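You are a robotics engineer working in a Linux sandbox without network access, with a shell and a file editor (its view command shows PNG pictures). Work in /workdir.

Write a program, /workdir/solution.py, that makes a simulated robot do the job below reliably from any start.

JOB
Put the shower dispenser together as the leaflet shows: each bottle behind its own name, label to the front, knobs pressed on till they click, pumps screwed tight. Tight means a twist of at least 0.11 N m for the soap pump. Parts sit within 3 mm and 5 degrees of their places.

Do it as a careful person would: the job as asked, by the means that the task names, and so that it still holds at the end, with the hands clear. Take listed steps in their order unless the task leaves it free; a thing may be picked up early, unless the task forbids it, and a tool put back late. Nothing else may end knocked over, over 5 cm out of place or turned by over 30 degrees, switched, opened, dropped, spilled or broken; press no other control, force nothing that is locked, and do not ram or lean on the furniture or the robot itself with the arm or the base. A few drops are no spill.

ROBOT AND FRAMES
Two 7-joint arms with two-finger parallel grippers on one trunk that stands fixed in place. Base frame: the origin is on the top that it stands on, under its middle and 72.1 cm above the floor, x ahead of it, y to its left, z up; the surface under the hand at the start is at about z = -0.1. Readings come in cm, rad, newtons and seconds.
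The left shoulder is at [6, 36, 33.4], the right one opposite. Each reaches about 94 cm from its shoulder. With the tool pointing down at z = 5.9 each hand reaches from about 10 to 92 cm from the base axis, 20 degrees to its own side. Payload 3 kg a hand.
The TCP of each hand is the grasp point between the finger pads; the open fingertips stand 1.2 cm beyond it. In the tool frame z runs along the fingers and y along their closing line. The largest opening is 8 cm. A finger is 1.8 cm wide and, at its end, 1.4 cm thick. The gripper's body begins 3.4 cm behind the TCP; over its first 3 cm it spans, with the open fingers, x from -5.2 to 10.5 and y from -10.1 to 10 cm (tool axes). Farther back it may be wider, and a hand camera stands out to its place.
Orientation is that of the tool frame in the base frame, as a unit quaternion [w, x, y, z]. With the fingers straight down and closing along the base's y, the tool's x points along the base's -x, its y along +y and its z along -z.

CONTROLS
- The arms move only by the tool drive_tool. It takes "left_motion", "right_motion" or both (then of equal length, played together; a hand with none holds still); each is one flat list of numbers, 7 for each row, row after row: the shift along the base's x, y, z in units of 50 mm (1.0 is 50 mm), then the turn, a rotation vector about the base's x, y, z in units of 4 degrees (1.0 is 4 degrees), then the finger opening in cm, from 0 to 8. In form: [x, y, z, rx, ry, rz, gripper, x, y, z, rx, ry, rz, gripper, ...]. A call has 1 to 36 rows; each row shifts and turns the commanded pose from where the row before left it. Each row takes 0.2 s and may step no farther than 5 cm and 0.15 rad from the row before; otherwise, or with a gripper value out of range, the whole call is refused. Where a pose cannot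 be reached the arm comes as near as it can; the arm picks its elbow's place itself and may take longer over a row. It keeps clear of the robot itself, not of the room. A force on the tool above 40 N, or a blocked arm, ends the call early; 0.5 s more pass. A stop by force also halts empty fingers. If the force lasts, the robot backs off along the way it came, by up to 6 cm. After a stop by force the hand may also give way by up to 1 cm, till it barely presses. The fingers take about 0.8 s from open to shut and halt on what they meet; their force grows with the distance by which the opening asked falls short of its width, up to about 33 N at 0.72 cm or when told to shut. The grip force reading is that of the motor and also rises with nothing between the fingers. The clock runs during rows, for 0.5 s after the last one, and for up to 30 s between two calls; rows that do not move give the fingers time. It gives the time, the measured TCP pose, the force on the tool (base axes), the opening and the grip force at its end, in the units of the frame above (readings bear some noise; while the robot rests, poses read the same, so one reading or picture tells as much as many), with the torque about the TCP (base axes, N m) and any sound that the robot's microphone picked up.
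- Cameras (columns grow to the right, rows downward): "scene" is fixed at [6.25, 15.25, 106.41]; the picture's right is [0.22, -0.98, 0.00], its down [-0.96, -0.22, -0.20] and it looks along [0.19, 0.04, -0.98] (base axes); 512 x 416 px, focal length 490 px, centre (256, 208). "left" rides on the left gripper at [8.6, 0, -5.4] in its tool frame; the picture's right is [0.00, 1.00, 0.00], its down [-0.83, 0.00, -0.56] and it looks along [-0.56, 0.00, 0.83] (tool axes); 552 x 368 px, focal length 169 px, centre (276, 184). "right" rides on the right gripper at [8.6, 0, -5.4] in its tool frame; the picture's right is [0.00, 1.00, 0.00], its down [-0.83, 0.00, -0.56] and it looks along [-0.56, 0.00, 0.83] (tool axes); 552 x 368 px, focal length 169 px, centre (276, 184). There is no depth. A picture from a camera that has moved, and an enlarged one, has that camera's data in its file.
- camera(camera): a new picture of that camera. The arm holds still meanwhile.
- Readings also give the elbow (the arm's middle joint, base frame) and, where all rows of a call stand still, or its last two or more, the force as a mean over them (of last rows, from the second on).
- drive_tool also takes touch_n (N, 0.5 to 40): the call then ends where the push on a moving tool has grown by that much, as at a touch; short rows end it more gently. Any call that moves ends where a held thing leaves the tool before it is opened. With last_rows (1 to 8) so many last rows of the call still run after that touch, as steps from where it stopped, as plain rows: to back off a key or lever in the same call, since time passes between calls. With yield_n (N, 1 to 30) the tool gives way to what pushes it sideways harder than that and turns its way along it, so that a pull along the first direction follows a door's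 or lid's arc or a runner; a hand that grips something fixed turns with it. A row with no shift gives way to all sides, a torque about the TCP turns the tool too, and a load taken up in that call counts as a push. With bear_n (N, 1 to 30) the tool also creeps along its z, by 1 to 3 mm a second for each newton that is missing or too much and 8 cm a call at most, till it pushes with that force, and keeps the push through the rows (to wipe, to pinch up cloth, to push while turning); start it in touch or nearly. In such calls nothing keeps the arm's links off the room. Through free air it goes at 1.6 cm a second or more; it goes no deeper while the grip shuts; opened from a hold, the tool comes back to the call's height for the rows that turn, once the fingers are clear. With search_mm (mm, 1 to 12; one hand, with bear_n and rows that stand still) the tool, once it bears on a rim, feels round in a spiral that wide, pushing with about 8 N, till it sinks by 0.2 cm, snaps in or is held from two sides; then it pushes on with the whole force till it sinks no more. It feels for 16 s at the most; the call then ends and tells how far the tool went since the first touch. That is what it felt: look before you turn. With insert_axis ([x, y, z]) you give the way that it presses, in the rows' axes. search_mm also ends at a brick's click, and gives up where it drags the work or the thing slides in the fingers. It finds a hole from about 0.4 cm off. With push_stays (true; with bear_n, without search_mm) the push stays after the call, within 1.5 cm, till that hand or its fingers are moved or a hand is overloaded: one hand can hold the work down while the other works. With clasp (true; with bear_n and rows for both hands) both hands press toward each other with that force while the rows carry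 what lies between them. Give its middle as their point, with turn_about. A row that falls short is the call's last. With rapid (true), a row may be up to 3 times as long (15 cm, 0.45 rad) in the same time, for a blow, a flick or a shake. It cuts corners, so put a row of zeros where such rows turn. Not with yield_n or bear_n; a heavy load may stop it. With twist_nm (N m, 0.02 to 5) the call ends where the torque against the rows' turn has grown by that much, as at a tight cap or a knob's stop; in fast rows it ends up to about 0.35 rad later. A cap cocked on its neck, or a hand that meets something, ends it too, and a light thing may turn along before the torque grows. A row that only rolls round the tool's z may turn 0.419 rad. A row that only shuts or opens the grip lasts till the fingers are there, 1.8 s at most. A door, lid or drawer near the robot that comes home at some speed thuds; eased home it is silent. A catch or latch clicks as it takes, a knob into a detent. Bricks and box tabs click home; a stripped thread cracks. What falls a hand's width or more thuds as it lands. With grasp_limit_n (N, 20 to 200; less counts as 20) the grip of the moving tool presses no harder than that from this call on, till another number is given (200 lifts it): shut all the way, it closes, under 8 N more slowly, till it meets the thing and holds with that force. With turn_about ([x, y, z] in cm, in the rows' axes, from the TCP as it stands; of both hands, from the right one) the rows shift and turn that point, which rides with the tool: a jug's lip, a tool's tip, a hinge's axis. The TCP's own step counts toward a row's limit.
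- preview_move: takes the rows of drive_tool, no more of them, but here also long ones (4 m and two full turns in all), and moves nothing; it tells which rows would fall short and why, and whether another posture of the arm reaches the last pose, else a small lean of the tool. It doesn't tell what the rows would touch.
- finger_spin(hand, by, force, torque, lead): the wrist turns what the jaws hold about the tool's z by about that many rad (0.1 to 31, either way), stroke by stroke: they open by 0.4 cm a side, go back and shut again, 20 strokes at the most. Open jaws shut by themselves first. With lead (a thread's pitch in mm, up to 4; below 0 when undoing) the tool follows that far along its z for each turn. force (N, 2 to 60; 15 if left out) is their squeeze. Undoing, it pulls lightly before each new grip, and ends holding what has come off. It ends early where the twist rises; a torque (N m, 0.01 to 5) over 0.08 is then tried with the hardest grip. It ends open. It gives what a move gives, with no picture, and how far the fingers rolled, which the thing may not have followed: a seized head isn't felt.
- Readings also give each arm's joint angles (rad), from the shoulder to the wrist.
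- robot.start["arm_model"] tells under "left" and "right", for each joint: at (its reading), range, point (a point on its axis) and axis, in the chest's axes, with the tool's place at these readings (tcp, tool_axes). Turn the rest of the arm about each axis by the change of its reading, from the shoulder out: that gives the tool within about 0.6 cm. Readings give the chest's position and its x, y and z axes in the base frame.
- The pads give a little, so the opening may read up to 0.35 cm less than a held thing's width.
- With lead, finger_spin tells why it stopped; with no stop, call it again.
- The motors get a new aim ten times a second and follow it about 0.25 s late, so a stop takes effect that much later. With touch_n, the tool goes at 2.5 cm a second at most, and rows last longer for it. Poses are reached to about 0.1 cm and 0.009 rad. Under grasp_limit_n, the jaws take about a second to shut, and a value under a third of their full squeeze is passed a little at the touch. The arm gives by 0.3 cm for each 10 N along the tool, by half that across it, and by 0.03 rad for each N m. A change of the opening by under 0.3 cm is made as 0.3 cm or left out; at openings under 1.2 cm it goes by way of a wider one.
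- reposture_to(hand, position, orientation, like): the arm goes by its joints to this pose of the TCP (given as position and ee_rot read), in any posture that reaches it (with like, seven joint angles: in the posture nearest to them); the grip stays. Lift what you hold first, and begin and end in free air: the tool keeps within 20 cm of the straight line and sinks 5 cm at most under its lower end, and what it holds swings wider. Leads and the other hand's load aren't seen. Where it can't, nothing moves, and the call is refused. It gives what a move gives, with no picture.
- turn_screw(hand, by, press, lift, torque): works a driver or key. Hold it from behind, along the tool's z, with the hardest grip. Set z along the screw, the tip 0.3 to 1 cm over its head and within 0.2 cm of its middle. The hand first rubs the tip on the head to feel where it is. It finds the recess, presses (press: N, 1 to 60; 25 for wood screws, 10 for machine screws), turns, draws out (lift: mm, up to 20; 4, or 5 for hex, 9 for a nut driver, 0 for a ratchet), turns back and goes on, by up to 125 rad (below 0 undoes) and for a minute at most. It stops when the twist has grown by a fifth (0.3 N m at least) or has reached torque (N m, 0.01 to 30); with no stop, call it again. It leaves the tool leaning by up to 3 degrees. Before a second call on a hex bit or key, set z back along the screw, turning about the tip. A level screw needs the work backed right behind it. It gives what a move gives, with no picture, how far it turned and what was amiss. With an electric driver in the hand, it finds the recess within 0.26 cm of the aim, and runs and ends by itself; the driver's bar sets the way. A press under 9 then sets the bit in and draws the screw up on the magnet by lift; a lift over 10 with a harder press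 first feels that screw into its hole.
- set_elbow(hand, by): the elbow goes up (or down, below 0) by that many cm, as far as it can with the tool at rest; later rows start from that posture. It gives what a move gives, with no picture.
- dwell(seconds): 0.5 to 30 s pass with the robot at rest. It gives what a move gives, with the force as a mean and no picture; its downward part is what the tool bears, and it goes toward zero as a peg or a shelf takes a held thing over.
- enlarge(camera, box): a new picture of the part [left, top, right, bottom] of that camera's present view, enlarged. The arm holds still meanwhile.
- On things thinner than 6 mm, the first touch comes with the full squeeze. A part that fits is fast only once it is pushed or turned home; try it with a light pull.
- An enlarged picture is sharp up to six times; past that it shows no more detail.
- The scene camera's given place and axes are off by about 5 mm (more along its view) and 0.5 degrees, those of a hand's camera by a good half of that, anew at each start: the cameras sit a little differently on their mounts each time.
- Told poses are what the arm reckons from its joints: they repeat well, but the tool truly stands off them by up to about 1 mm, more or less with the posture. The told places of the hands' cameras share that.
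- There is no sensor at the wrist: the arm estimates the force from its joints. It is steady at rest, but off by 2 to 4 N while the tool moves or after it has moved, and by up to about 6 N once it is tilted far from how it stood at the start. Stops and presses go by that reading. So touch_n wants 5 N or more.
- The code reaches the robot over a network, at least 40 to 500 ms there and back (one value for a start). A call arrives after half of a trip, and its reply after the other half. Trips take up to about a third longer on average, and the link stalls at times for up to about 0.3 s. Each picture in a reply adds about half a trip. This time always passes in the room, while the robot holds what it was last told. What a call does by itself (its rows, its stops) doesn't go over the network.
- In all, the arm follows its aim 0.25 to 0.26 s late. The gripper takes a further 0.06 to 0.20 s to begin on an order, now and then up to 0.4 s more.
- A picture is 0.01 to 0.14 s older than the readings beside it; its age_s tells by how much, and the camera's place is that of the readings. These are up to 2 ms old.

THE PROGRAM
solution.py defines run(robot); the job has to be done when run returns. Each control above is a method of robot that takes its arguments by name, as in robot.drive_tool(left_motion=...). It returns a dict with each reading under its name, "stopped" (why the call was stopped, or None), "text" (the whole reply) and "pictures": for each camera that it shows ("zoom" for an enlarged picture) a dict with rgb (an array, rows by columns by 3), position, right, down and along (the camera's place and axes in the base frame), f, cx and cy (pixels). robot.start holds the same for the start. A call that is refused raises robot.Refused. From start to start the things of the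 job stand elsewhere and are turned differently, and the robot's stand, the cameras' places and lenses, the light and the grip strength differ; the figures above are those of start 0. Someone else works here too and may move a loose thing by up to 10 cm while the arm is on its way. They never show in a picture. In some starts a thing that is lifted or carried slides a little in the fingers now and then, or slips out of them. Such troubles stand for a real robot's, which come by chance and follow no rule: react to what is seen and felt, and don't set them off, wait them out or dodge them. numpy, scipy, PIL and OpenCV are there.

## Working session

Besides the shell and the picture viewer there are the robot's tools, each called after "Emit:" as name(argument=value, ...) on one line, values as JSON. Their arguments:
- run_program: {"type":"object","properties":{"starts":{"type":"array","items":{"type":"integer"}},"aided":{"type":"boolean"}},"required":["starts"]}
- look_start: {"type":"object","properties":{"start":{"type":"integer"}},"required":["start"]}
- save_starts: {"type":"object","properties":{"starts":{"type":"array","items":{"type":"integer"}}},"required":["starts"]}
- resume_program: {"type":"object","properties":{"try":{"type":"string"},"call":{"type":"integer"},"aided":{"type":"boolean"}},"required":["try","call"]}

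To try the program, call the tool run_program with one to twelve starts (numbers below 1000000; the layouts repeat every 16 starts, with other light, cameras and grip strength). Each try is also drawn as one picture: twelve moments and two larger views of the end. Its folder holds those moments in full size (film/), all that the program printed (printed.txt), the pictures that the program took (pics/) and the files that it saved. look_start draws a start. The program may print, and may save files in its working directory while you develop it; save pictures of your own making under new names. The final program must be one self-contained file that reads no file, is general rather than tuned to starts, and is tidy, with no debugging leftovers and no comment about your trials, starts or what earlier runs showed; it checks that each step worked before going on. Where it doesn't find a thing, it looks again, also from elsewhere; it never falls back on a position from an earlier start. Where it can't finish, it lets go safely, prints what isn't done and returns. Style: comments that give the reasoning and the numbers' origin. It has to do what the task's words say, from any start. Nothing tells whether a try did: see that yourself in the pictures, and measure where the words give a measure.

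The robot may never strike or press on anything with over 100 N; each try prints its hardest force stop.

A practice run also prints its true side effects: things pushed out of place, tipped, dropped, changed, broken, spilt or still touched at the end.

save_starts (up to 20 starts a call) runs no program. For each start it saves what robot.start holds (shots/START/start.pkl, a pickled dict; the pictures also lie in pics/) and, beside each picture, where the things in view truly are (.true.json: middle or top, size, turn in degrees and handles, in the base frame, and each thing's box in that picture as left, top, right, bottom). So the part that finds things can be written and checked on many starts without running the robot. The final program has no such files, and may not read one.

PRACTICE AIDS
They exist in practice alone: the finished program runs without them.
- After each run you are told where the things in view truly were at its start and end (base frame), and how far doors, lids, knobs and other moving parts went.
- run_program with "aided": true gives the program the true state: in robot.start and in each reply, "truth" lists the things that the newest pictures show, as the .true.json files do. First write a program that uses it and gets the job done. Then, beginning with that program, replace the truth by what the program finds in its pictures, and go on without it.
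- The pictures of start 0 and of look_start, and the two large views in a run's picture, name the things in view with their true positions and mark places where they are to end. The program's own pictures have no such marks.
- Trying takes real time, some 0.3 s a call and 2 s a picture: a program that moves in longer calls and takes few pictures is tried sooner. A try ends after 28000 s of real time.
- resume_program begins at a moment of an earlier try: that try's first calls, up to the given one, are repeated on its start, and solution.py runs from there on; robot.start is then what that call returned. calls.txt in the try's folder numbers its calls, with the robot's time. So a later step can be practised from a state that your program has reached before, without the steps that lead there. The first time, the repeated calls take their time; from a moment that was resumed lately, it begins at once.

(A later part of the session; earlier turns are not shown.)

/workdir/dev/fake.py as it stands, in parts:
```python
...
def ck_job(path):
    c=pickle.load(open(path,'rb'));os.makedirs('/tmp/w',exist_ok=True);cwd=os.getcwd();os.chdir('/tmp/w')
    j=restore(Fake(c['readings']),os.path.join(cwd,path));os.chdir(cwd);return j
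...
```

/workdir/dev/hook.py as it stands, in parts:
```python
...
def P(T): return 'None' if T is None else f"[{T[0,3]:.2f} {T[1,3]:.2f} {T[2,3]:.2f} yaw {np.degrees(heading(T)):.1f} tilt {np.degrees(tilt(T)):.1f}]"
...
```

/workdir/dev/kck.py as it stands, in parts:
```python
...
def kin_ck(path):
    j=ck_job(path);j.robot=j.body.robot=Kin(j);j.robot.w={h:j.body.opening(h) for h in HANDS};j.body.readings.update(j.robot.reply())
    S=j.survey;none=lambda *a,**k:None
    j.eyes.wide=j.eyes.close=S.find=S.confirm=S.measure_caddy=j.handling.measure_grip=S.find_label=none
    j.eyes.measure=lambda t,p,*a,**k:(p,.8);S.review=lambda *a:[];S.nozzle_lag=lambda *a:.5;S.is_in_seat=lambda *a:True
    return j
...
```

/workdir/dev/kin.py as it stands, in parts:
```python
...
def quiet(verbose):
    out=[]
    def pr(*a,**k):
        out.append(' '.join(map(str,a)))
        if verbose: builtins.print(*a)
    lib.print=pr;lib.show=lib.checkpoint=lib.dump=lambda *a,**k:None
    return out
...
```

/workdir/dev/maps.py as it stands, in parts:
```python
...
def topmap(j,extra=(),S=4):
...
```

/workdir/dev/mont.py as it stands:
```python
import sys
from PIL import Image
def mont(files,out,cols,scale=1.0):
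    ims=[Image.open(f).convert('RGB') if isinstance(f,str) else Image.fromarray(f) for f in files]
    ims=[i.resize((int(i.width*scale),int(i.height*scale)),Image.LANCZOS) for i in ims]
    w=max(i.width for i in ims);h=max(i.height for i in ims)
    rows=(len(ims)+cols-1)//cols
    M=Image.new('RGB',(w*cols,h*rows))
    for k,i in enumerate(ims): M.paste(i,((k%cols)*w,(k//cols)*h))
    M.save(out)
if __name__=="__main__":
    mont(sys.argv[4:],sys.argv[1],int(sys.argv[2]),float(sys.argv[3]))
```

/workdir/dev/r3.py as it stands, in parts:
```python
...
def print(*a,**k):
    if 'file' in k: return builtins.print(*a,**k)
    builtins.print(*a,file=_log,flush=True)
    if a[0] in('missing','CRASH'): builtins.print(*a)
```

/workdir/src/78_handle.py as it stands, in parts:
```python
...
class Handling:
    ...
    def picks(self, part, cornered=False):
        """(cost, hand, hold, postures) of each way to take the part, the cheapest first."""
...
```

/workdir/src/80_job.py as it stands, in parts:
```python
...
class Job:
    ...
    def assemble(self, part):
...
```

```bash
cd /workdir && cat dev/hook.py dev/fake.py dev/kin.py dev/kck.py dev/kfall.py dev/r3.py dev/r1.py dev/build.sh dev/slips.sh dev/par.sh; ls runs | tail -30
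```

```text
# ---- development hooks (never in the final file)
import pickle, time, sys
np.set_printoptions(precision=2,suppress=True,linewidth=200)
import builtins,linecache
_log=open('log.txt','w') if __name__ not in('lib','__main__') else None
def print(*a,**k):
    if 'file' in k or _log is None: return builtins.print(*a,**k)
    builtins.print(*a,file=_log,flush=True);f=sys._getframe(1)
    if not linecache.getline(f.f_code.co_filename,f.f_lineno).rstrip().endswith('#DEV'): builtins.print(' '.join(map(str,a))[:130])
def dump(name,obj): pickle.dump(obj,open(name,'wb'))
def raw(v): return dict(rgb=v.rgb,f=v.f,cx=v.centre[0]+.5,cy=v.centre[1]+.5,position=v.told[:3,3],right=v.told[:3,0],down=v.told[:3,1],along=v.told[:3,2],camera=v.camera,opening=v.opening,robot=np.packbits(v.robot),cal=v.mount_error.copy())
def P(T): return 'None' if T is None else f"[{T[0,3]:.2f} {T[1,3]:.2f} {T[2,3]:.2f} yaw {np.degrees(heading(T)):.1f} tilt {np.degrees(tilt(T)):.1f}]"
class Proxy:
    """counts calls; keeps the first start on resume"""
    def __init__(s,robot,start=None,n=0):
        s._r=robot; s.start=start or robot.start; s.Refused=robot.Refused; s.n=n; s.seen={}; s.last={}; s.log=open('trace.txt','w')
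    def __getattr__(s,k):
        def f(**a):
            s.n+=1
            try: r=getattr(s._r,k)(**a)
            except s.Refused as e:
                s.n-=1;print('   ',s.n,k,s.last.get(a.get('hand','')+'_joint angles'),'REFUSED',e,{x:np.round(v,2).tolist() if isinstance(v,list) else v for x,v in a.items() if 'motion' not in x and x!='orientation'},file=s.log,flush=True); raise
            h=a.get('hand') or ('left' if 'left_motion' in a else 'right')
            b={x:(np.round(np.reshape(v,(-1,7)).sum(0)[:6]*[5,5,5,4,4,4],2).tolist(),len(v)//7,v[-1]) if 'motion' in x else np.round(v,2).tolist() if isinstance(v,list) else v for x,v in a.items() if x not in('orientation',)}
            rest=' | '.join(l for l in r['text'].split('\n') if not l.startswith(('left_','right_','chest','t:','truth','stops so far','head pan','left joints allow','right joints allow')))[:400] if k not in('camera','enlarge') else ''
            print(s.n,r.get('t'),k,b,'->',r.get(h+'_position'),'F',r.get(h+'_ft_force'),'M',r.get(h+'_ft_torque'),'w',r.get(h+'_gripper_width'),r.get(h+'_grasp_force'),rest,file=s.log,flush=True)
            for t in r.get('truth') or []:
                old=s.seen.setdefault(t['name'],[]);c=np.array(t['centre'])
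                if not any(np.linalg.norm(c-o[0])<.35 and abs(t.get('tilt',0)-o[1])<4 for o in old):
                    old.append((c,t.get('tilt',0)))
                    if not any(s.last.get(x+'_grasp_force',0)>8 and np.linalg.norm(c-s.last[x+'_position'])<9 for x in HANDS) or 'heard' in r['text']: print('   TRUTH',t['name'],t['centre'],t['yaw'],t.get('tilt'),file=s.log,flush=True)
            s.last.update(r)
            return r
        return f
def checkpoint(j,name):
    if not hasattr(j,'eyes'): j.eyes=j
    ts=j.room.things
    dump(f'ck_{name}.pkl',dict(n=j.robot.n,start={k:v for k,v in j.robot.start.items() if k!='truth'},cal=j.eyes.mount_error,asked=j.body.asked,trail=j.body.trail,readings={k:v for k,v in j.body.readings.items() if k not in('pictures','truth')},
        things=[{k:([ts.index(b) for b in v] if k=='bearers' else v) for k,v in vars(t).items() if k in('pose','seats','fitted','bearers','seat','done','clicked','doubts','width','turned','clues','last_pose','askew','fallen')} for t in ts],
        room={k:v for k,v in vars(j.room).items() if k!='things'},load={h:l and (ts.index(l[0]),l[1]) for h,l in j.body.load.items()}))
    print('checkpoint',name,'call',j.robot.n) #DEV
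def restore(robot,path):
    c=pickle.load(open(path,'rb'));j=Job(Proxy(robot,c['start'],c['n']));ts=j.room.things
    for t,d in zip(ts,c['things']):
        for k,v in d.items():
            if k=='facing': t.clues=np.array([1.,0,0,0])*v; t.done=d.get('seat') is not None
            elif k=='last_seen': t.last_pose=None if v is None else frame(v-t.shape.middle)
            elif k!='width': setattr(t,k,[ts[i] for i in v] if k=='bearers' else v)
    vars(j.room).update(c['room']);j.body.asked=c['asked'];j.body.trail=c.get('trail',j.body.trail);j.body.readings.update(c['readings']);j.body.readings.update(robot.start)
    for h in HANDS:
        j.eyes.mount_error[h][:]=c['cal'][h];l=c['load'][h];j.body.load[h]=l and (ts[l[0]],l[1])
    return j
_n=[0]
def show(v,placed,tag,room=None):
    im=v.rgb.copy()
    for sh,T in placed:
        s=Sighting(v,sh,lambda x:inverse(v.pose)@T,[p for p in room.placed() if p[1] is not T] if room else ());s.search(None,0)
        if len(s.points)==0: continue
        for p,q in zip(s.start,s.pull(s.moved(None),max(1,.025*s.px_per_cm))[1]): cv2.circle(im,tuple((p*8).astype(int)),7,(0,255,0) if q>.4 else (0,80,255),-1,cv2.LINE_AA,3)
    _n[0]+=1;cv2.imwrite(f'v{_n[0]:03d}_{tag}.jpg',im[...,::-1])
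from lib import *
class Fake:
    class Refused(Exception): pass
    def __init__(s,st): s.start=st
def true_pose(t):
    T=shift(t['centre'][0],t['centre'][1],t['foot_top_z'][0])@spin(z=rad(t['yaw']))
    return T@shift(0,1,TUBE) if 'pump' in t['name'] else T
def fake_job(s):
    st,T=shot(s);j=Job(Fake(st))
    first=[j.eyes.view(p,c) for c,p in st['pictures'].items()]
    j.room.table,j.room.width=find_table(first)
    by=lambda n:[true_pose(t) for t in T if n in t['name']]
    for n,ts in (('caddy',[j.kit.caddy]),('leaflet',[j.kit.leaflet]),('dish',[j.kit.dish]),('shampoo',j.kit.bottles[:1]),('condi',j.kit.bottles[1:2]),('body',j.kit.bottles[2:]),('bar',[j.kit.bar]),('knob',j.kit.knobs),('pump',j.kit.pumps)):
        for t,p in zip(ts,by(n)): t.pose=p
    j.room.level=j.kit.caddy.pose[2,3];j.room.unseen=0
    j.kit.rack.pose=shift(*np.mean([p.pose[:2,3] for p in j.kit.pumps],0),j.room.level)@spin(z=heading(j.kit.pumps[0].pose))
    return j
def load(r,cal=None):
    v=View(r,r['camera'],r['cal'] if cal is None else cal.get(r['camera'],np.zeros(6)),r['opening']);v.colours=Colours(v.rgb);v.robot=np.unpackbits(r['robot'])[:v.rgb[...,0].size].reshape(v.rgb.shape[:2])>0;return v
def ck_job(path):
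    c=pickle.load(open(path,'rb'));os.makedirs('/tmp/w',exist_ok=True);cwd=os.getcwd();os.chdir('/tmp/w')
    j=restore(Fake(c['readings']),os.path.join(cwd,path));os.chdir(cwd);return j
def pic(j,path,cam):
    d=json.load(open(path[:-4]+'.json'));d['rgb']=cv2.imread(path)[...,::-1];return j.eyes.view(d,cam)
def lastpic(run,n):
    "file of the picture taken at the program's call n"
    k=sum(1 for l in open(f'{run}/trace.txt') if l.split()[0].isdigit() and int(l.split()[0])<=n and l.split()[2] in('camera','enlarge'))
    return sorted((f for f in glob.glob(f'{run}/pics/*.png') if '/000_' not in f),key=lambda f:int(os.path.basename(f).split('_')[0]))[k-1]
# offline kinematic run of the whole job (no vision): python kin.py [-v] [-m seed] layouts...
from fake import *
import traceback
class Kin:
    class Refused(Exception): pass
    def __init__(s,j): s.j=j;s.start=j.robot.start;s.n=0;s.q={h:j.body.joints(h) for h in HANDS};s.w={h:8. for h in HANDS};s.swings=0
    def reply(s,stopped=None):
        s.n+=1;r=dict(text='heard: snap',stopped=stopped)
        for h in HANDS:
            T=s.j.body.arms[h].tool_pose(s.q[h])[0]
            r.update({h+'_joint angles':s.q[h],h+'_position':T[:3,3],h+'_ee_rot':np.roll(Rotation.from_matrix(T[:3,:3]).as_quat(),1),h+'_gripper_width':s.w[h],h+'_ft_torque':0})
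        return r
    def dwell(s,**k): return s.reply()
    def reposture_to(s,hand,like,**k): s.q[hand]=np.array(like);s.swings+=1;return s.reply()
    def track(s,k):
        h='left' if 'left_motion' in k else 'right';a=s.j.body.arms[h];q=s.q[h];T=a.tool_pose(q)[0];bad=False
        about=apply(inverse(T),T[:3,3]+k.get('turn_about',np.zeros(3)))
        for r in np.reshape(k[h+'_motion'],(-1,7)):
            if np.any(r[:6]):
                p=apply(T,about)+5*r[:3];R=turn(rad(4*r[3:6]))@T[:3,:3];T=frame(p-R@about,R)
                qq,ok=a.solve(T,[q],spare=.005);q=qq[0];bad|=not ok[0]
        return h,q,T,r[6],bad
    def preview_move(s,**k): return dict(text='fall short' if s.track(k)[4] else 'ok')
    def drive_tool(s,**k):
        h,s.q[h],T,w,bad=s.track(k)
        if w>0: s.w[h]=w
        elif not s.j.body.load[h]: s.w[h]-=s.j.handling.GAPE if s.w[h]>s.j.handling.GAPE else 0
        return s.reply()
def over(j,p,i):
    x,y,_=apply(inverse(j.room.table),p);return i<-x<TABLE_DEEP-i and abs(y)<j.room.width/2-i
def kin_job(s,move=0):
    j=fake_job(s);k=j.kit;rng=np.random.default_rng([s,move]);j.room.cruise=BOTTLE_HIGH;j.room.bar_rest=k.bar.pose
    if s==5: k.knobs[1].pose=shift(14.82,-46.65,j.room.level)
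    for t in k.parts:
        if t.pose is None: t.pose=shift(*apply(k.rack.pose,(rng.uniform(-6,6),-8,0))[:2],j.room.level)
    for i,t in zip(rng.permutation(3),k.bottles): t.seats=[shift((i-1)*PITCH,ROW_Y,FLOOR)];t.clues[0]=1
    for p in k.pumps: p.bearers=[k.rack]
    if move:
        for t in [k.caddy,k.dish,*k.bottles,*k.knobs]:
            for _ in range(20):
                T=shift(*(rng.uniform(3,10)*unit(rng.normal(size=2))))@t.pose@spin(z=rng.normal(0,.2) if t in(k.caddy,k.dish) else rng.uniform(0,7))
                pts=apply(T,t.shape.points)
                if Blocks(j.room.placed([t])+j.body.fixed).gap(pts[None],np.zeros(len(pts)))[0]>2.5 and over(j,T[:3,3],6): t.pose=T;break
    j.robot=j.body.robot=Kin(j);j.body.readings.update(j.robot.reply())
    S=j.survey;none=lambda *a,**k:None
    j.eyes.wide=j.eyes.close=S.find=S.confirm=S.measure_caddy=j.handling.measure_grip=none
    j.eyes.measure=lambda t,p,*a,**k:(p,.8);S.review=lambda *a:[];S.nozzle_lag=lambda *a:.5;S.is_in_seat=lambda *a:True
    return j
import lib
def quiet(verbose):
    out=[]
    def pr(*a,**k):
        out.append(' '.join(map(str,a)))
        if verbose: builtins.print(*a)
    lib.print=pr;lib.show=lib.checkpoint=lib.dump=lambda *a,**k:None
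    return out
def brief(out):
    r=[]
    for l in out:
        w=l.split()
        if l.startswith('take'): i=[k for k,x in enumerate(w) if x in HANDS][0];r.append(w[i][0]+w[i+1][:3])
        elif l.startswith('   station'): r.append('s'+w[-1][:-3])
        elif l.startswith('   no way'): r.append('n')
        elif l.startswith('   preview'): r.append('p')
        elif ': ' in l and not l.startswith(' '): r.append('!'+l.split(': ',1)[1][-28:])
    return ' '.join(r)[:230]
if __name__=='__main__':
    args=sys.argv[1:];out=quiet('-v' in args);move=0
    if '-v' in args: args.remove('-v')
    if args[0]=='-m': move=int(args[1]);args=args[2:]
    for s in map(int,args):
        j=kin_job(s,move);t0=time.time();res=[];ok='OK'
        for t in j.kit.parts:
            out.clear()
            if not j.assemble(t):
                ok='FAIL';j.body.load={h:None for h in HANDS};j.kit.put(t,j.kit.free_seats(t)[0]);out.insert(0,'x: FAILED')
            res.append(t.name.split()[-1][:2]+' '+brief(out))
        builtins.print(s,ok,' | '.join(res),f'[{j.robot.n} calls {j.robot.swings} swings {time.time()-t0:.0f}s]',flush=True)
# kinematic continuation from a checkpoint: python kck.py ck [part index]
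from kin import *
import resource
def kin_ck(path):
    j=ck_job(path);j.robot=j.body.robot=Kin(j);j.robot.w={h:j.body.opening(h) for h in HANDS};j.body.readings.update(j.robot.reply())
    S=j.survey;none=lambda *a,**k:None
    j.eyes.wide=j.eyes.close=S.find=S.confirm=S.measure_caddy=j.handling.measure_grip=S.find_label=none
    j.eyes.measure=lambda t,p,*a,**k:(p,.8);S.review=lambda *a:[];S.nozzle_lag=lambda *a:.5;S.is_in_seat=lambda *a:True
    return j
if __name__=='__main__':
    j=kin_ck(sys.argv[1]);quiet(True);j.ATTEMPTS=3
    t=j.kit.parts[int(sys.argv[2])];t0=time.time()
    print(j.assemble(t),time.time()-t0,resource.getrusage(resource.RUSAGE_SELF).ru_maxrss/1e3,'MB')
# offline kinematic run with all bottles, knobs and pumps fallen over near their places: python kfall.py [-v] seed layouts...
from kin import *
def topple(j,t,rng):
    for _ in range(200):
        rest=t.rests[1+rng.integers(len(t.rests)-1)]
        if t.shape is DISH and rng.uniform()<.7: rest=resting(DISH,spin(x=np.pi))
        if t.shape is BAR: rest=t.rests[2]
        if t.shape is KNOB and rng.uniform()<.25: rest=shift(z=KNOB_HIGH)@spin(x=np.pi)
        T=shift(*(t.pose[:2,3]+rng.uniform(0,12)*unit(rng.normal(size=2))),j.room.level)@spin(z=rng.uniform(0,7))@rest
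        pts=apply(T,t.shape.points)
        if Blocks(j.room.placed([t])+j.body.fixed).gap(pts[None],np.zeros(len(pts)))[0]>0.1 and over(j,T[:3,3],8): break
    t.pose=T;t.askew=t.fallen=True
if __name__=='__main__':
    args=sys.argv[1:];out=quiet('-v' in args)
    if '-v' in args: args.remove('-v')
    only=None
    if args[0]=='-o': only=int(args[1]);args=args[2:]
    for s in map(int,args[1:]):
        j=kin_job(s,0);t0=time.time();res=[];ok='OK';j.ATTEMPTS=5
        def locate(*things):
            for t in things:
                if t.pose is None and isinstance(t,Slab) and tilt(t.last_pose)<1.1 and abs(t.last_pose[2,1])<.1: t.askew=t.fallen=False;t.pose=shift(*t.last_pose[:2,3],j.room.level)@spin(z=heading(t.last_pose))
                if t.pose is None: t.askew=t.fallen=tilt(t.last_pose)>.5;t.pose=t.last_pose if t.fallen else shift(*t.last_pose[:2,3],j.room.level)
                if t.shape is KNOB and 1.7<tilt(t.pose)<2.5: t.pose=shift(*t.pose[:2,3],j.room.level)@spin(z=heading(t.pose))@t.rests[1]
        j.survey.locate=locate
        for i,t in enumerate(j.kit.parts):
            out.clear();rng=np.random.default_rng([s,int(args[0]),i])
            if i not in (0,1,4,5,6,7,9) or only not in(None,i): j.kit.put(t,j.kit.free_seats(t)[0]);continue
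            topple(j,t,rng);where=f'({t.middle[0]:.0f},{t.middle[1]:.0f},{np.degrees(tilt(t.pose)):.0f})'
            if not j.assemble(t):
                ok='FAIL';j.body.load={h:None for h in HANDS};j.kit.put(t,j.kit.free_seats(t)[0]);out.insert(0,'x: FAILED')
            res.append(f'\n   {i} '+t.name.split()[-1][:2]+where+' '+brief(out))
        builtins.print(s,ok,f'[{j.robot.n} calls {j.robot.swings} swings {time.time()-t0:.0f}s]',''.join(res),flush=True)
# practice only: lets parts fall on purpose, to exercise the recovery
DROPS={0:.0,1:.0,2:.0,3:.3,4:.5,5:1,6:.7,7:.7,8:.5,9:.5}
def run(robot):
    robot=Proxy(robot);j=Job(robot);b=j.body
    rng=np.random.default_rng(int(robot.start['pictures']['scene']['rgb'].sum())%100000+SEED)
    plan={j.kit.parts[i]:rng.choice(['lift','lift','lift','carry']) for i,p in DROPS.items() if rng.uniform()<p}
    call=b.call
    def dropping(control,**a):
        h=a.get('hand') or ('left' if 'left_motion' in a else 'right');l=b.load[h]
        if l and l[0] in plan and l[0].seat is None and control in('drive_tool','reposture_to'):
            w=b.opening(h)+1.2;key=h+'_motion';rows=np.reshape(a.get(key,np.zeros(7)),(-1,7))
            if plan[l[0]]=='lift' and rows[:,2].sum()>1 and 'touch_n' not in a:
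                rows[rng.integers(len(rows)):,6]=w;robot.drive_tool(**{key:rows.ravel().tolist()})
            elif control=='reposture_to':
                call(control,**a);robot.drive_tool(**{key:[0,0,0,0,0,0,w]*2})
            else: return call(control,**a)
            print('INDUCED',l[0].name,plan.pop(l[0]),'call',robot.n) #DEV
            robot.dwell(seconds=1);control,a='drive_tool',{key:[0.]*7*3}
        return call(control,**a)
    b.call=dropping;j.ATTEMPTS=6
    j.insist("looking round",j.survey.begin,lambda:j.room.bar_rest is not None,4)
    for i,p in enumerate(j.kit.parts):
        checkpoint(j,i)
        try:
            if not j.assemble(p):
                j.leave()
                if i<5: break
                if p.pose is None and p in j.kit.pumps: j.kit.pumps.remove(p)
        except Exception:
            import traceback;print(traceback.format_exc()) #DEV
            print('CRASH');j.leave()
    j.leave();print('missing',[p.name for p in j.kit.parts if not p.done])
SEED=0
_print=print
def print(*a,**k):
    if 'file' in k: return builtins.print(*a,**k)
    builtins.print(*a,file=_log,flush=True)
    if a[0] in('missing','CRASH'): builtins.print(*a)
def run(robot):
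    j=restore(robot,'/workdir/runs/028_start7/ck_t171.pkl');j.robot.n=162
    for p in j.kit.bottles:
        checkpoint(j,j.kit.parts.index(p))
        if not p.done: print(p.name,j.assemble(p))
    j.leave()
#!/bin/bash
# usage: dev/build.sh [dev run file]   (no argument: the final program, #DEV lines stripped)
cd /workdir
if [ -z "$1" ]; then cat src/*.py | grep -v '#DEV$' > solution.py; else cat src/*.py dev/hook.py "$@" > solution.py; fi
python -m py_compile solution.py && wc -l solution.py
#!/bin/bash
for f in "$@"; do grep -A2 "left the tool" $f/trace.txt | grep -v "^--" | sed -e 's/ F \[.*stopped/ stopped/' -e 's/: the held thing.*heard/ heard/' -e 's/: the held thing.*//' | grep "stopped\|TRUTH" | cut -c1-190 | sed "s|^|${f#runs/} |"; done
#!/bin/bash
# par.sh script opts -- items : splits the items over two processes
export OMP_NUM_THREADS=1 OPENBLAS_NUM_THREADS=1
cmd=(); while [ "$1" != "--" ]; do cmd+=("$1"); shift; done; shift
a=();b=();i=0; for x in "$@"; do if (( i++ % 2 )); then b+=($x); else a+=($x); fi; done
timeout 570 python "${cmd[@]}" "${a[@]}" > /tmp/a.txt 2>&1 & timeout 570 python "${cmd[@]}" "${b[@]}" > /tmp/b.txt 2>&1; wait; cat /tmp/a.txt /tmp/b.txt
031_start11
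031_start14
031_start16
031_start17
031_start19
031_start4
031_start5
031_start6
031_start7
031_start9
032_start0
032_start12
032_start13
032_start2
032_start3
032_start4
032_start8
032_start9
033_start18
033_start20
033_start21
033_start22
033_start23
033_start24
033_start25
033_start26
033_start28
033_start29
033_start31
033_start41
```

```bash
cd /workdir && ls runs | head -20; ls runs/001*/ runs/001*/pics runs/002*/pics runs/003*/pics 2>/dev/null | head -60; ls pics tmp | head -50
```

```text
002_start0
004_start7
005_start2
006_start2
007_start7
009_start2
010_start2
011_start2
012_start2
013_start2
014_start2
015_start2
016_start2
017_start2
018_start2
019_start2
020_start2
021_start2
022_start2
023_start2
runs/002_start0/pics:
000_left.json
000_left.png
000_right.json
000_right.png
000_scene.json
000_scene.png
001_zoom.json
001_zoom.png
002_zoom.json
002_zoom.png
003_zoom.json
003_zoom.png
004_zoom.json
004_zoom.png
005_zoom.json
005_zoom.png
006_zoom.json
006_zoom.png
007_zoom.json
007_zoom.png
008_zoom.json
008_zoom.png
009_zoom.json
009_zoom.png
010_zoom.json
010_zoom.png
011_zoom.json
011_zoom.png
pics:

tmp:
a.png
a.txt
b.png
b.txt
c.png
m.png
m2.png
```

```bash
cd /workdir && cat src/70_eyes.py | head -200; cat dev/maps.py
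```

```text
# ---------------------------------------------------------------------------
# Looking
# ---------------------------------------------------------------------------

MOUNT_SPREAD = [0.4] * 3 + [0.006] * 3      # how far a hand camera sits off its given place (cm, rad)
POSTURE_SPREAD = [0.03] * 3 + [0.0007] * 3  # how far the told pose errs from one posture to the next


class Eyes:
    """Takes pictures, calibrates the hand cameras, and finds and measures things."""

    def __init__(self, body):
        self.body, self.room, self.robot = body, body.room, body.robot
        self.mount_error = {camera: np.zeros(6) for camera in (*HANDS, "scene")}

    def view(self, picture, camera):
        body = self.body
        view = View(picture, camera, self.mount_error[camera], body.opening(camera) if camera in HANDS else None)
        view.colours = Colours(view.rgb)
        # A hand camera sees its own hand from so near that balls are no use for that.
        balls = [body.arms[hand].balls(body.joints(hand)) if hand == camera else body.balls(hand) for hand in HANDS]
        view.robot = robot_pixels(view, body.fixed, (np.vstack([centres[0] for centres, _ in balls]),
                                                     np.hstack([radii for _, radii in balls])))
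        return view

    def wide(self, camera):
        self.body.settle()
        return self.view(self.robot.camera(camera=camera)["pictures"][camera], camera)

    def close(self, hand, points, spare=1.0):
        """An enlarged picture from the hand's camera that takes in these points, and spare cm round them."""
        self.body.settle()
        start = self.robot.start["pictures"][hand]
        size = np.array(start["rgb"].shape[1::-1])
        seen = apply(inverse(self.body.tool(hand) @ MOUNT @ nudge(self.mount_error[hand])), points)
        depth = np.maximum(seen[:, 2:], 2)
        low, high = (np.clip(end((seen[:, :2] + side * spare) / depth * start["f"], 0) + size / 2, 0, size)
                     for end, side in ((np.min, -1), (np.max, 1)))
        extent = np.ceil(size * np.clip(np.max((high - low) / size), 1 / 6, 1))     # sharp up to six times
        corner = np.clip(np.round((low + high - extent) / 2), 0, size - extent)
        reply = self.robot.enlarge(camera=hand, box=[int(v) for v in (*corner, *(corner + extent))])
        return self.view(reply["pictures"]["zoom"], hand)

    def stand_over(self, hand, spot, heights, yaws, pitches=(0.0, 0.3), behind=(0.0, 0.35), suits=lambda eye: True):
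        """Bring the hand's camera over a spot, or a share of its height behind it, to a place that suits.

        False if it can't."""
        poses = []
        for height, yaw, back in itertools.product(heights, yaws, behind):
            eye = apply(shift(*spot[:2], self.room.level + height) @ spin(z=yaw), (-back * height, 0, 0))
            if suits(eye):
                poses += [frame(eye) @ pointing_down(yaw, pitch) @ frame(-MOUNT[:3, 3]) for pitch in pitches]
        body = self.body
        poses, blocks = np.reshape(poses, (-1, 4, 4)), body.surroundings()
        poses = poses[body.travel_slack(poses, body.travel_balls(hand), blocks) > 0]
        costs, joints = body.follow(hand, poses[:, None], blocks)
        for k in np.argsort(costs)[:3]:
            if np.isfinite(costs[k]):
                try:
                    body.travel(hand, joints[k, 0])
                    return True
                except NoWay:
                    continue
        return False

    # -- calibration ------------------------------------------------------------

    def find_fingers(self, hand, views):
        """A first calibration: shift the camera until the fingers' edges lie on those that all views share."""
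        view = views[0]
        slopes = [np.dstack([cv2.Sobel(v.smooth(0.8), -1, *order) for order in ((1, 0), (0, 1))]) for v in views]
        shared = np.mean([np.tanh(2 * np.linalg.norm(slope, axis=2)) for slope in slopes], 0)
        dark = np.mean([v.colours["dark"] for v in views], 0)
        edges, pads = [], []
        for shape, pose in view.fingers():
            to_camera = inverse(view.told) @ pose
            edges.append(apply(to_camera, shape.points[shape.edges_from(inverse(to_camera)[:3, 3])[::3]]))
            pad = shape.solids[0]
            pads.append(apply(to_camera, pad.mean(0) + 0.7 * (pad - pad.mean(0))))
        trials = np.array(list(itertools.product(np.arange(-1.2, 1.21, 0.1), repeat=3)))
        score = sum(sample(image, view.pixels(np.vstack(points) - trials[:, None])).mean(1)
                    for image, points in ((shared, edges), (0.5 * dark, pads)))
        self.mount_error[hand][:3] = trials[score.argmax()]

    def finger_views(self, hand):
        pad = apply(shift(y=self.body.opening(hand) / 2), FINGER.solids[0])
        return [self.close(hand, apply(self.body.tool(hand), pad * (1, side, 1)), 1.2) for side in (1, -1)]

    def calibrate(self, finger_views, thing, views):
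        """Fit both cameras' mounts, and the table's height, to the fingers and to one thing seen from all round."""
        def camera(view, x, posture=0):
            first = 6 * HANDS.index(view.camera)
            return inverse(view.told @ nudge(x[first:first + 6] + posture))

        sightings = [Sighting(view, shape, lambda x, v=view, p=pose: camera(v, x) @ p, weight=0.3)
                     for view in finger_views for shape, pose in view.fingers()]
        sightings += [Sighting(view, thing.shape, screens=self.room.placed([thing]),
                               locate=lambda x, v=view, k=18 + 6 * k: camera(v, x, x[k:k + 6]) @ thing.pose @ nudge(x[12:18]))
                      for k, view in enumerate(views)]
        spread = 2 * MOUNT_SPREAD + [2, 2, 1, 0.001, 0.001, 0.2] + len(views) * POSTURE_SPREAD
        x = np.zeros(len(spread))
        x[:12] = np.hstack([self.mount_error[hand] for hand in HANDS])
        x = fit(sightings[:-len(views)], spread[:12] + [0] * (len(x) - 12), (0.25, 0.1), x)
        x = fit(sightings[-len(views):], [0] * 12 + spread[12:18] + [0] * (len(x) - 18), (1.6, 0.8, 0.4), x)
        x = fit(sightings, spread, (0.2, 0, 0), x)
        for k, hand in enumerate(HANDS):
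            self.mount_error[hand][:] = x[6 * k:6 * k + 6]
        support = [sighting.support(x) for sighting in sightings[-len(views):]]
        thing.pose = thing.pose @ nudge(x[12:18])
        return min(support)

    # -- finding and measuring ----------------------------------------------------

    def judge(self, thing, pose, views, hidden):
        """Mean likeness over the views that show that place; one glimpse of it counts for little."""
        scores, shares = np.array([likeness(view, thing, pose, mask) for view, mask in zip(views, hidden)]).T
        return float(scores @ shares ** 2 / (np.sum(shares ** 2) + 0.15))

    def hidden(self, view, thing):
        return view.robot | covered(view, self.room.placed([thing, *thing.bearers]))

    def misleading(self, view, thing):
        """The pixels that show walls or floor, or the dark fittings that hold the robot."""
        half = self.room.width / 2 - 1.5
        top = Shape([box(2 - TABLE_DEEP, -1.5, -half, half, -1, 0)], 99)
        dark = [(CLAMP, np.eye(4))] + [(PLATE, pose) for shape, pose in self.body.fixed if shape is FOOT]
        return covered(view, dark * (thing.colour == "dark")) | ~covered(view, [(top, self.room.table)])

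    def search(self, thing, views, rests=None):
        """The best (score, pose) for the thing in these pictures, leaving out what known things explain."""
        hidden = [self.hidden(view, thing) | self.misleading(view, thing) for view in views]
        headings = heading(self.room.table) + rad(np.arange(-130, -49, 4)) if thing.shape is LEAFLET else None
        found = []
        for rest in rests or thing.rests[:1]:
            for view, mask in zip(views, hidden):
                for _, pose in distinct(thing, search_view(view, thing, rest, self.room.level, mask, headings), 4):
                    found.append((self.judge(thing, pose, views, hidden), pose))
        # Most likely it is still where it was. That counts most for the dish, which looks the same a rib further on.
        trials = [(1.0, pose, (1.5, 0.7, 0)) for _, pose in distinct(thing, found, 5)]
        trials += [(1.12 if thing.shape is DISH else 1.03, thing.pose, (0.6, 0.2, 0))] * (thing.pose is not None)
        best = (0.0, None)
        for favour, pose, reaches in trials:
            pose, support = self.measure(thing, pose, views, reaches=reaches)
            score = favour * self.judge(thing, pose, views, hidden) * (0.6 + 0.5 * support)
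            best = max(best, (score, pose), key=lambda entry: entry[0])
        return best

    def search_freely(self, thing, views, guess):
        """(score, pose) of a thing near the guess that may lie any way, also on or against others."""
        alike = [(other.shape, other.pose) for other in self.room.things if other is not thing and other.pose is not None
                 and (other.colour in (thing.colour, "print") or (other.shape is BOTTLE and thing.colour == "pale"))]
        hidden = [view.robot | self.misleading(view, thing) | covered(view, alike)
                  | (covered(view, self.room.placed([thing])) & (view.colours[thing.colour] < 0.4)) for view in views]
        found = search_space(views, hidden, thing, apply(guess, thing.shape.middle), self.room.level, self.room.blocks([thing]))
        trials = [guess] + [pose for _, pose in distinct(thing, found, 8)]
        # Colour alone hardly tells top from bottom.
        trials += [pose @ thing.shape.turned_over for pose in trials[:3]]
        best = (0.0, None)
        for pose in trials:
            if thing.shape is not BAR or tilt(pose) < np.pi / 2:
                pose, support = self.measure_freely(thing, pose, views)
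                score = support * np.sqrt(max(self.judge(thing, pose, views, hidden), 0))
                print('      trial', P(pose), round(support, 2), round(score, 2)) #DEV
                best = max(best, (score, pose), key=lambda entry: entry[0])
        return best

    def measure_freely(self, thing, pose, views):
        spread = (1, 1, 1, 0.3, 0.3, 0.3 if thing.period else 0)
        reaches = np.array([1.2, 0.6, 0.3, 0.1, 0]) * min(1, thing.shape.radius / 4)
        return self.measure(thing, pose, views, spread, reaches, pose @ frame(thing.shape.middle), slack=0.03)

    def measure(self, thing, pose, views, spread=(2, 2, 0.02, 0, 0, 0.3), reaches=(0.8, 0.3, 0), axes=None, riders=(),
                slack=0.0):
        """Refine a pose on the pictures' edges: (pose, share of edges found).

        spread is in the frame axes. riders are things that sit on this one and move with it.
        slack is how far each picture's camera may be off to the side."""
        axes = frame(pose[:3, 3]) if axes is None else axes

        def locate(k, place):
            return lambda x: shift(*x[6 + 2 * k:8 + 2 * k]) @ inverse(views[k].pose) @ axes @ nudge(x[:6]) @ inverse(axes) @ place

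        sightings = [Sighting(view, member.shape, locate(k, place), self.room.placed([member]),
                              0.05 if view.camera == "scene" else 1.0)
                     for member, place in [(thing, pose), *((rider, rider.pose) for rider in riders)]
                     for k, view in enumerate(views)]
        x = fit(sightings, [*spread, *[slack] * 2 * len(views)], reaches)
        support = [sighting.support(x) for sighting in sightings]
        counts = [len(sighting.points) * sighting.weight + 1e-6 for sighting in sightings]
        return axes @ nudge(x[:6]) @ inverse(axes) @ pose, float(np.average(support, weights=counts))


from fake import *
def topmap(j,extra=(),S=4):
    im=np.full((100*S,150*S,3),235,np.uint8)
    px=lambda p:np.c_[(75-p[:,1])*S,(85-p[:,0])*S].astype(np.int32)
    def poly(pts,c,fill=True):
        h=cv2.convexHull(px(pts)); cv2.fillConvexPoly(im,h,c) if fill else cv2.polylines(im,[h],True,c)
    poly(apply(j.room.table,box(-TABLE_DEEP,0,-j.room.width/2,j.room.width/2,0,1)),(190,215,230))
    for sh,T in j.body.fixed:
        if sh is not BOOM:
            for s in sh.solids: poly(apply(T,s),(150,150,150))
    for t in j.kit.things:
        if t.pose is not None:
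            c={'teal':(150,150,0),'pink':(180,100,220),'orange':(0,120,240),'dark':(40,40,40),'pale':(255,255,255),'wood':(60,110,150),'print':(200,200,200)}[t.colour]
            for s in t.shape.solids: poly(apply(t.pose,s),c);poly(apply(t.pose,s),(90,90,90),False)
    for sh,T in extra:
        for s in sh.solids: poly(apply(T,s),(0,0,255),False)
    return im
if __name__=='__main__':
    ims=[]
    for s in range(16):
        j=fake_job(s);im=topmap(j,S=3);cv2.putText(im,str(s),(5,20),0,.7,(0,0,0),2);ims.append(im);print(s,P(j.kit.caddy.pose),P(j.kit.dish.pose),[a.shoulder for a in j.body.arms.values()])
    cv2.imwrite('/tmp/maps.png',np.vstack([np.hstack(ims[i:i+4]) for i in range(0,16,4)]))
```

```bash
cd /workdir && ls runs/002_start0/pics/*.png | wc -l; python dev/mont.py /tmp/m.png 4 0.6 runs/002_start0/pics/00[1-9]_zoom.png runs/002_start0/pics/01[0-2]_zoom.png; cd dev; python - <<'EOF'
from maps import *
ims=[]
for p in ['033_start20/ck_t191.pkl','033_start25/ck_t259.pkl']:
    j=ck_job('../runs/'+p);ims.append(topmap(j,S=4))
cv2.imwrite('/tmp/m2.png',np.hstack(ims))
EOF
```

```text
14
```

View /tmp/m.png

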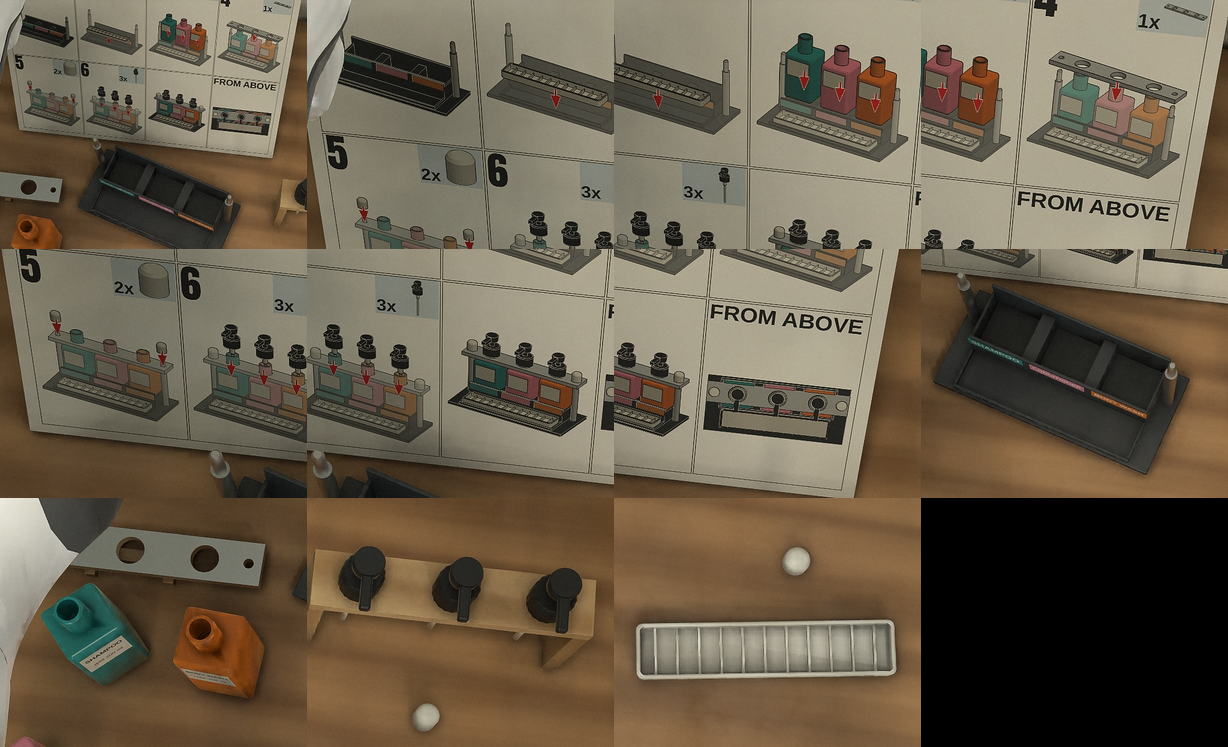

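View /tmp/m2.png

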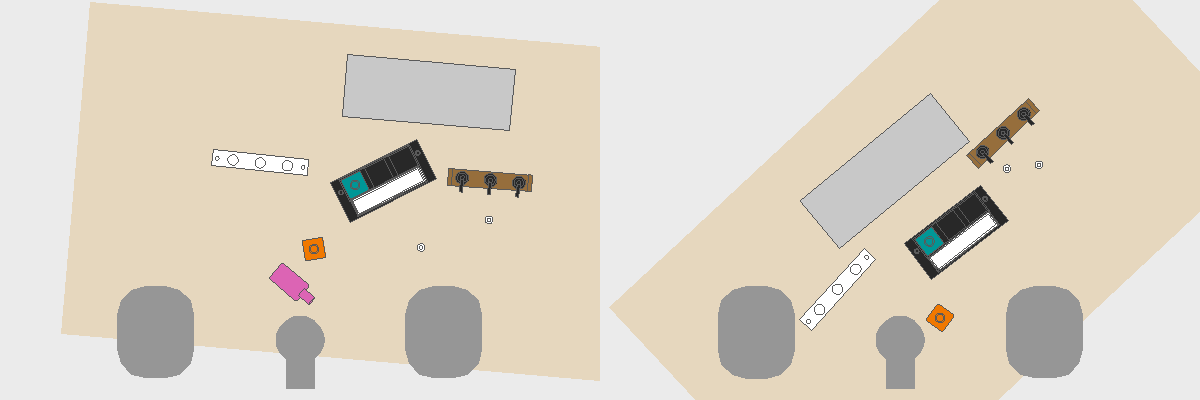

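```bash
cd /workdir/dev; cat lib.py; python - <<'EOF'
from kck import *
j=kin_ck('../runs/033_start20/ck_t191.pkl');quiet(True);j.ATTEMPTS=4
k=j.kit
print(P(k.bottles[1].pose),k.bottles[1].fallen)
print(len(j.handling.picks(k.bottles[1])))
print(j.assemble(k.bottles[2]))
ps=j.handling.picks(k.bottles[1]);print(len(ps),[(round(p[0],1),p[1]) for p in ps[:10]])
print(j.assemble(k.bottles[1]))
EOF
grep -n "TRUTH\|heard" ../runs/033_start20/trace.txt | sed -n 1,40p | cut -c1-200
```

```text
import sys,glob,pickle,json,os,time
sys.path.insert(0,'/workdir/dev')
for _f in sorted(glob.glob('/workdir/src/*.py')): exec(compile(open(_f).read(),_f,'exec'))
exec(open('/workdir/dev/hook.py').read())
from mont import mont
np.set_printoptions(precision=3,suppress=True,linewidth=180)
def draw(ss,x,scale=1):
    ims={}
    for s in ss:
        im=ims.setdefault(id(s.view),cv2.resize(s.view.rgb,None,fx=scale,fy=scale));s.search(x,0)
        if len(s.points)==0: continue
        su=s.pull(s.moved(x),1.2)[1]
        for p,q in zip(s.start,su): cv2.circle(im,tuple((((p+.5)*scale-.5)*8).astype(int)),6,(0,255,0) if q>.4 else (0,80,255),-1,cv2.LINE_AA,3)
    return list(ims.values())
def overlay(v,placed,scale=1):
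    return draw([Sighting(v,sh,lambda x,T=T:inverse(v.pose)@T) for sh,T in placed],None,scale)[0]
def shot(s):
    st=pickle.load(open(f'/workdir/shots/{s}/start.pkl','rb'));T={}
    for d in os.listdir('/workdir/shots'):
      if int(d)%16==s%16:
        for c in ('scene','left','right'):
            for t in json.load(open(f'/workdir/shots/{d}/pics/000_{c}.true.json'))['things']: T[(t['name'],tuple(t['centre']))]=t
    return st,list(T.values())
[17.46 6.08 2.70 yaw 9.9 tilt 90.1] True
0
RELAY
take body wash bottle left 0.24 [0.00 0.00 10.70 yaw -150.0 tilt 180.0] [ 1.171  0.117 -0.     2.635  0.     0.39   0.314]
   legs 2 drift [ 0.  0. -0.  0.  0. -0. -0.]
   width 2.4
   legs 2 drift [-0.003 -0.     0.003  0.    -0.001 -0.     0.001] [ 1.348  0.214 -0.     2.354  0.     0.574  0.774]
   station [17.34 -14.06 0.08 yaw -62.9 tilt 0.0]
   lowered [-0.01 0.00 -0.50 yaw -0.0 tilt 0.0] [ 2.8 -0.9 -2.1] False
RELAY
take body wash bottle left 0.25 [0.00 0.00 10.70 yaw -120.0 tilt 180.0] [ 1.406  0.292 -0.055  2.353  0.033  0.497  1.274]
   legs 2 drift [ 0.02   0.    -0.02  -0.     0.008  0.    -0.006]
   width 2.4
   legs 2 drift [ 0.004  0.    -0.004 -0.     0.001  0.    -0.001] [ 1.39   0.214 -0.04   2.354  0.016  0.574  1.81 ]
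   station [17.34 -14.06 0.08 yaw -32.9 tilt 0.0]
   lowered [-0.00 0.01 -0.50 yaw 0.0 tilt 0.0] [ 2.8 -0.9 -2.1] False
RELAY
take body wash bottle left 0.57 [0.00 0.00 10.70 yaw 120.0 tilt 180.0] [ 1.348  0.292 -0.     2.353  0.     0.497 -0.273]
   legs 2 drift [ 0. -0. -0.  0.  0. -0. -0.]
   width 2.4
   legs 2 drift [ 0. -0. -0.  0.  0. -0. -0.] [ 1.348  0.214 -0.     2.354  0.     0.574 -0.796]
   station [17.34 -14.06 0.08 yaw -62.9 tilt 0.0]
   lowered [-0.01 0.00 -0.50 yaw 0.0 tilt 0.0] [ 2.8 -0.9 -2.1] False
RELAY
take body wash bottle left 0.21 [0.00 0.00 10.70 yaw 90.0 tilt 180.0] [ 1.348  0.292 -0.     2.353  0.     0.497 -1.32 ]
   legs 2 drift [ 0.002  0.    -0.002  0.     0.001 -0.    -0.   ]
   width 2.4
   legs 3 drift [-0.003  0.     0.003 -0.    -0.001  0.     0.001] [ 1.297  0.214  0.05   2.354 -0.019  0.574 -1.83 ]
   station [17.34 -14.06 0.08 yaw -92.9 tilt 0.0]
   lowered [-0.01 -0.00 -0.50 yaw -0.0 tilt 0.0] [ 2.8 -0.9 -2.1] False
False
64 [(np.float64(2.7), 'right'), (np.float64(2.9), 'right'), (np.float64(2.9), 'left'), (np.float64(3.2), 'right'), (np.float64(3.2), 'left'), (np.float64(3.2), 'right'), (np.float64(3.3), 'right'), (np.float64(3.4), 'right'), (np.float64(3.4), 'left'), (np.float64(3.5), 'right')]
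RELAY
take conditioner bottle right 10.88 [-1.40 0.00 4.00 yaw 180.0 tilt 91.2] [ 1.058  0.302  0.195  2.684 -0.451  0.156 -2.319]
   legs 2 drift [-0.062  0.005  0.052 -0.003 -0.043  0.005  0.031]
   width 5.199999999999999
   legs 2 drift [-0.001 -0.     0.     0.    -0.     0.     0.   ] [ 1.136  0.312 -0.009  2.469 -0.029  0.344 -2.461]
   station [30.18 9.15 2.68 yaw -152.9 tilt 90.0]
   lowered [0.50 0.00 0.01 yaw 0.0 tilt 0.0] [-3.7  0.5 -0.9] False
2:   TRUTH dispenser caddy [39.7, -20.9, 5.9] -63.0 0
3:   TRUTH drip dish [21.3, -45.5, 0.7] -73.0 0
4:   TRUTH shampoo bottle [31.1, 10.2, 5.9] -77.0 0
5:   TRUTH conditioner bottle [19.7, 11.1, 5.9] -118.0 0
6:   TRUTH body wash bottle [22.7, -3.3, 5.9] -79.0 0
7:   TRUTH locking bar [44.3, 10.0, 1.2] -96.0 0
8:   TRUTH lock knob [23.1, -30.2, 0.9] -125.0 0
9:   TRUTH lock knob [29.9, -47.1, 0.9] -107.0 0
10:   TRUTH soap pump [39.5, -40.5, 7.2] -95.0 0
11:   TRUTH soap pump [38.8, -47.5, 7.2] -95.0 0
12:   TRUTH soap pump [38.2, -54.5, 7.2] -95.0 0
13:   TRUTH leaflet [63.5, -32.3, 13.2] -95.0 0
66:   TRUTH drip dish [31.1, -42.8, 20.7] -75.0 27
71:   TRUTH drip dish [40.9, -36.0, 21.8] -26.0 35
73:   TRUTH drip dish [44.8, -20.7, 21.6] 29.0 36
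77:   TRUTH drip dish [37.2, -22.2, 5.7] 116.0 1
150:   TRUTH shampoo bottle [31.5, 10.2, 23.0] -78.0 0
154:   TRUTH shampoo bottle [38.8, -13.9, 29.1] -63.0 0
157:   TRUTH shampoo bottle [38.8, -13.9, 11.5] -63.0 0
165:   TRUTH shampoo bottle [38.7, -13.8, 6.7] -63.0 0
193:172 307.0 drive_tool {'right_motion': ([0.08, 0.03, 18.22, 0.17, 0.2, -0.22], 8, 0.0), 'touch_n': 12.0} -> [19.54, 11.15, 23.86] F [-2.0, 1.4, -1.5] M [-0.05, -0.37, -0.08] w 0.0 23.5 heard: thud 
194:   TRUTH conditioner bottle [14.3, 1.5, 3.0] -36.0 90
196:   TRUTH conditioner bottle [13.6, 1.5, 2.5] 49.0 90Traceback (most recent call last):
  File "<stdin>", line 8, in <module>
  File "/workdir/src/80_job.py", line 52, in assemble
    return self.insist(part.name, step, lambda: part.done, self.ATTEMPTS)
           ~~~~~~~~~~~^^^^^^^^^^^^^^^^^^^^^^^^^^^^^^^^^^^^^^^^^^^^^^^^^^^
  File "/workdir/src/80_job.py", line 32, in insist
    step()
    ~~~~^^
  File "/workdir/src/80_job.py", line 43, in step
    self.survey.locate(self.kit.caddy, part, *self.kit.bottles, *self.kit.pumps)
    ~~~~~~~~~~~~~~~~~~^^^^^^^^^^^^^^^^^^^^^^^^^^^^^^^^^^^^^^^^^^^^^^^^^^^^^^^^^^
  File "/workdir/src/75_survey.py", line 95, in locate
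    self.seek(thing, reviewing)
    ~~~~~~~~~^^^^^^^^^^^^^^^^^^
  File "/workdir/src/75_survey.py", line 103, in seek
    score, guess = self.eyes.search(thing, views, thing.rests)
                   ~~~~~~~~~~~~~~~~^^^^^^^^^^^^^^^^^^^^^^^^^^^
  File "/workdir/src/70_eyes.py", line 131, in search
    hidden = [self.hidden(view, thing) | self.misleading(view, thing) for view in views]
              ~~~~~~~~~~~^^^^^^^^^^^^^
  File "/workdir/src/70_eyes.py", line 120, in hidden
    return view.robot | covered(view, self.room.placed([thing, *thing.bearers]))
           ^^^^^^^^^^
AttributeError: 'NoneType' object has no attribute 'robot'
```

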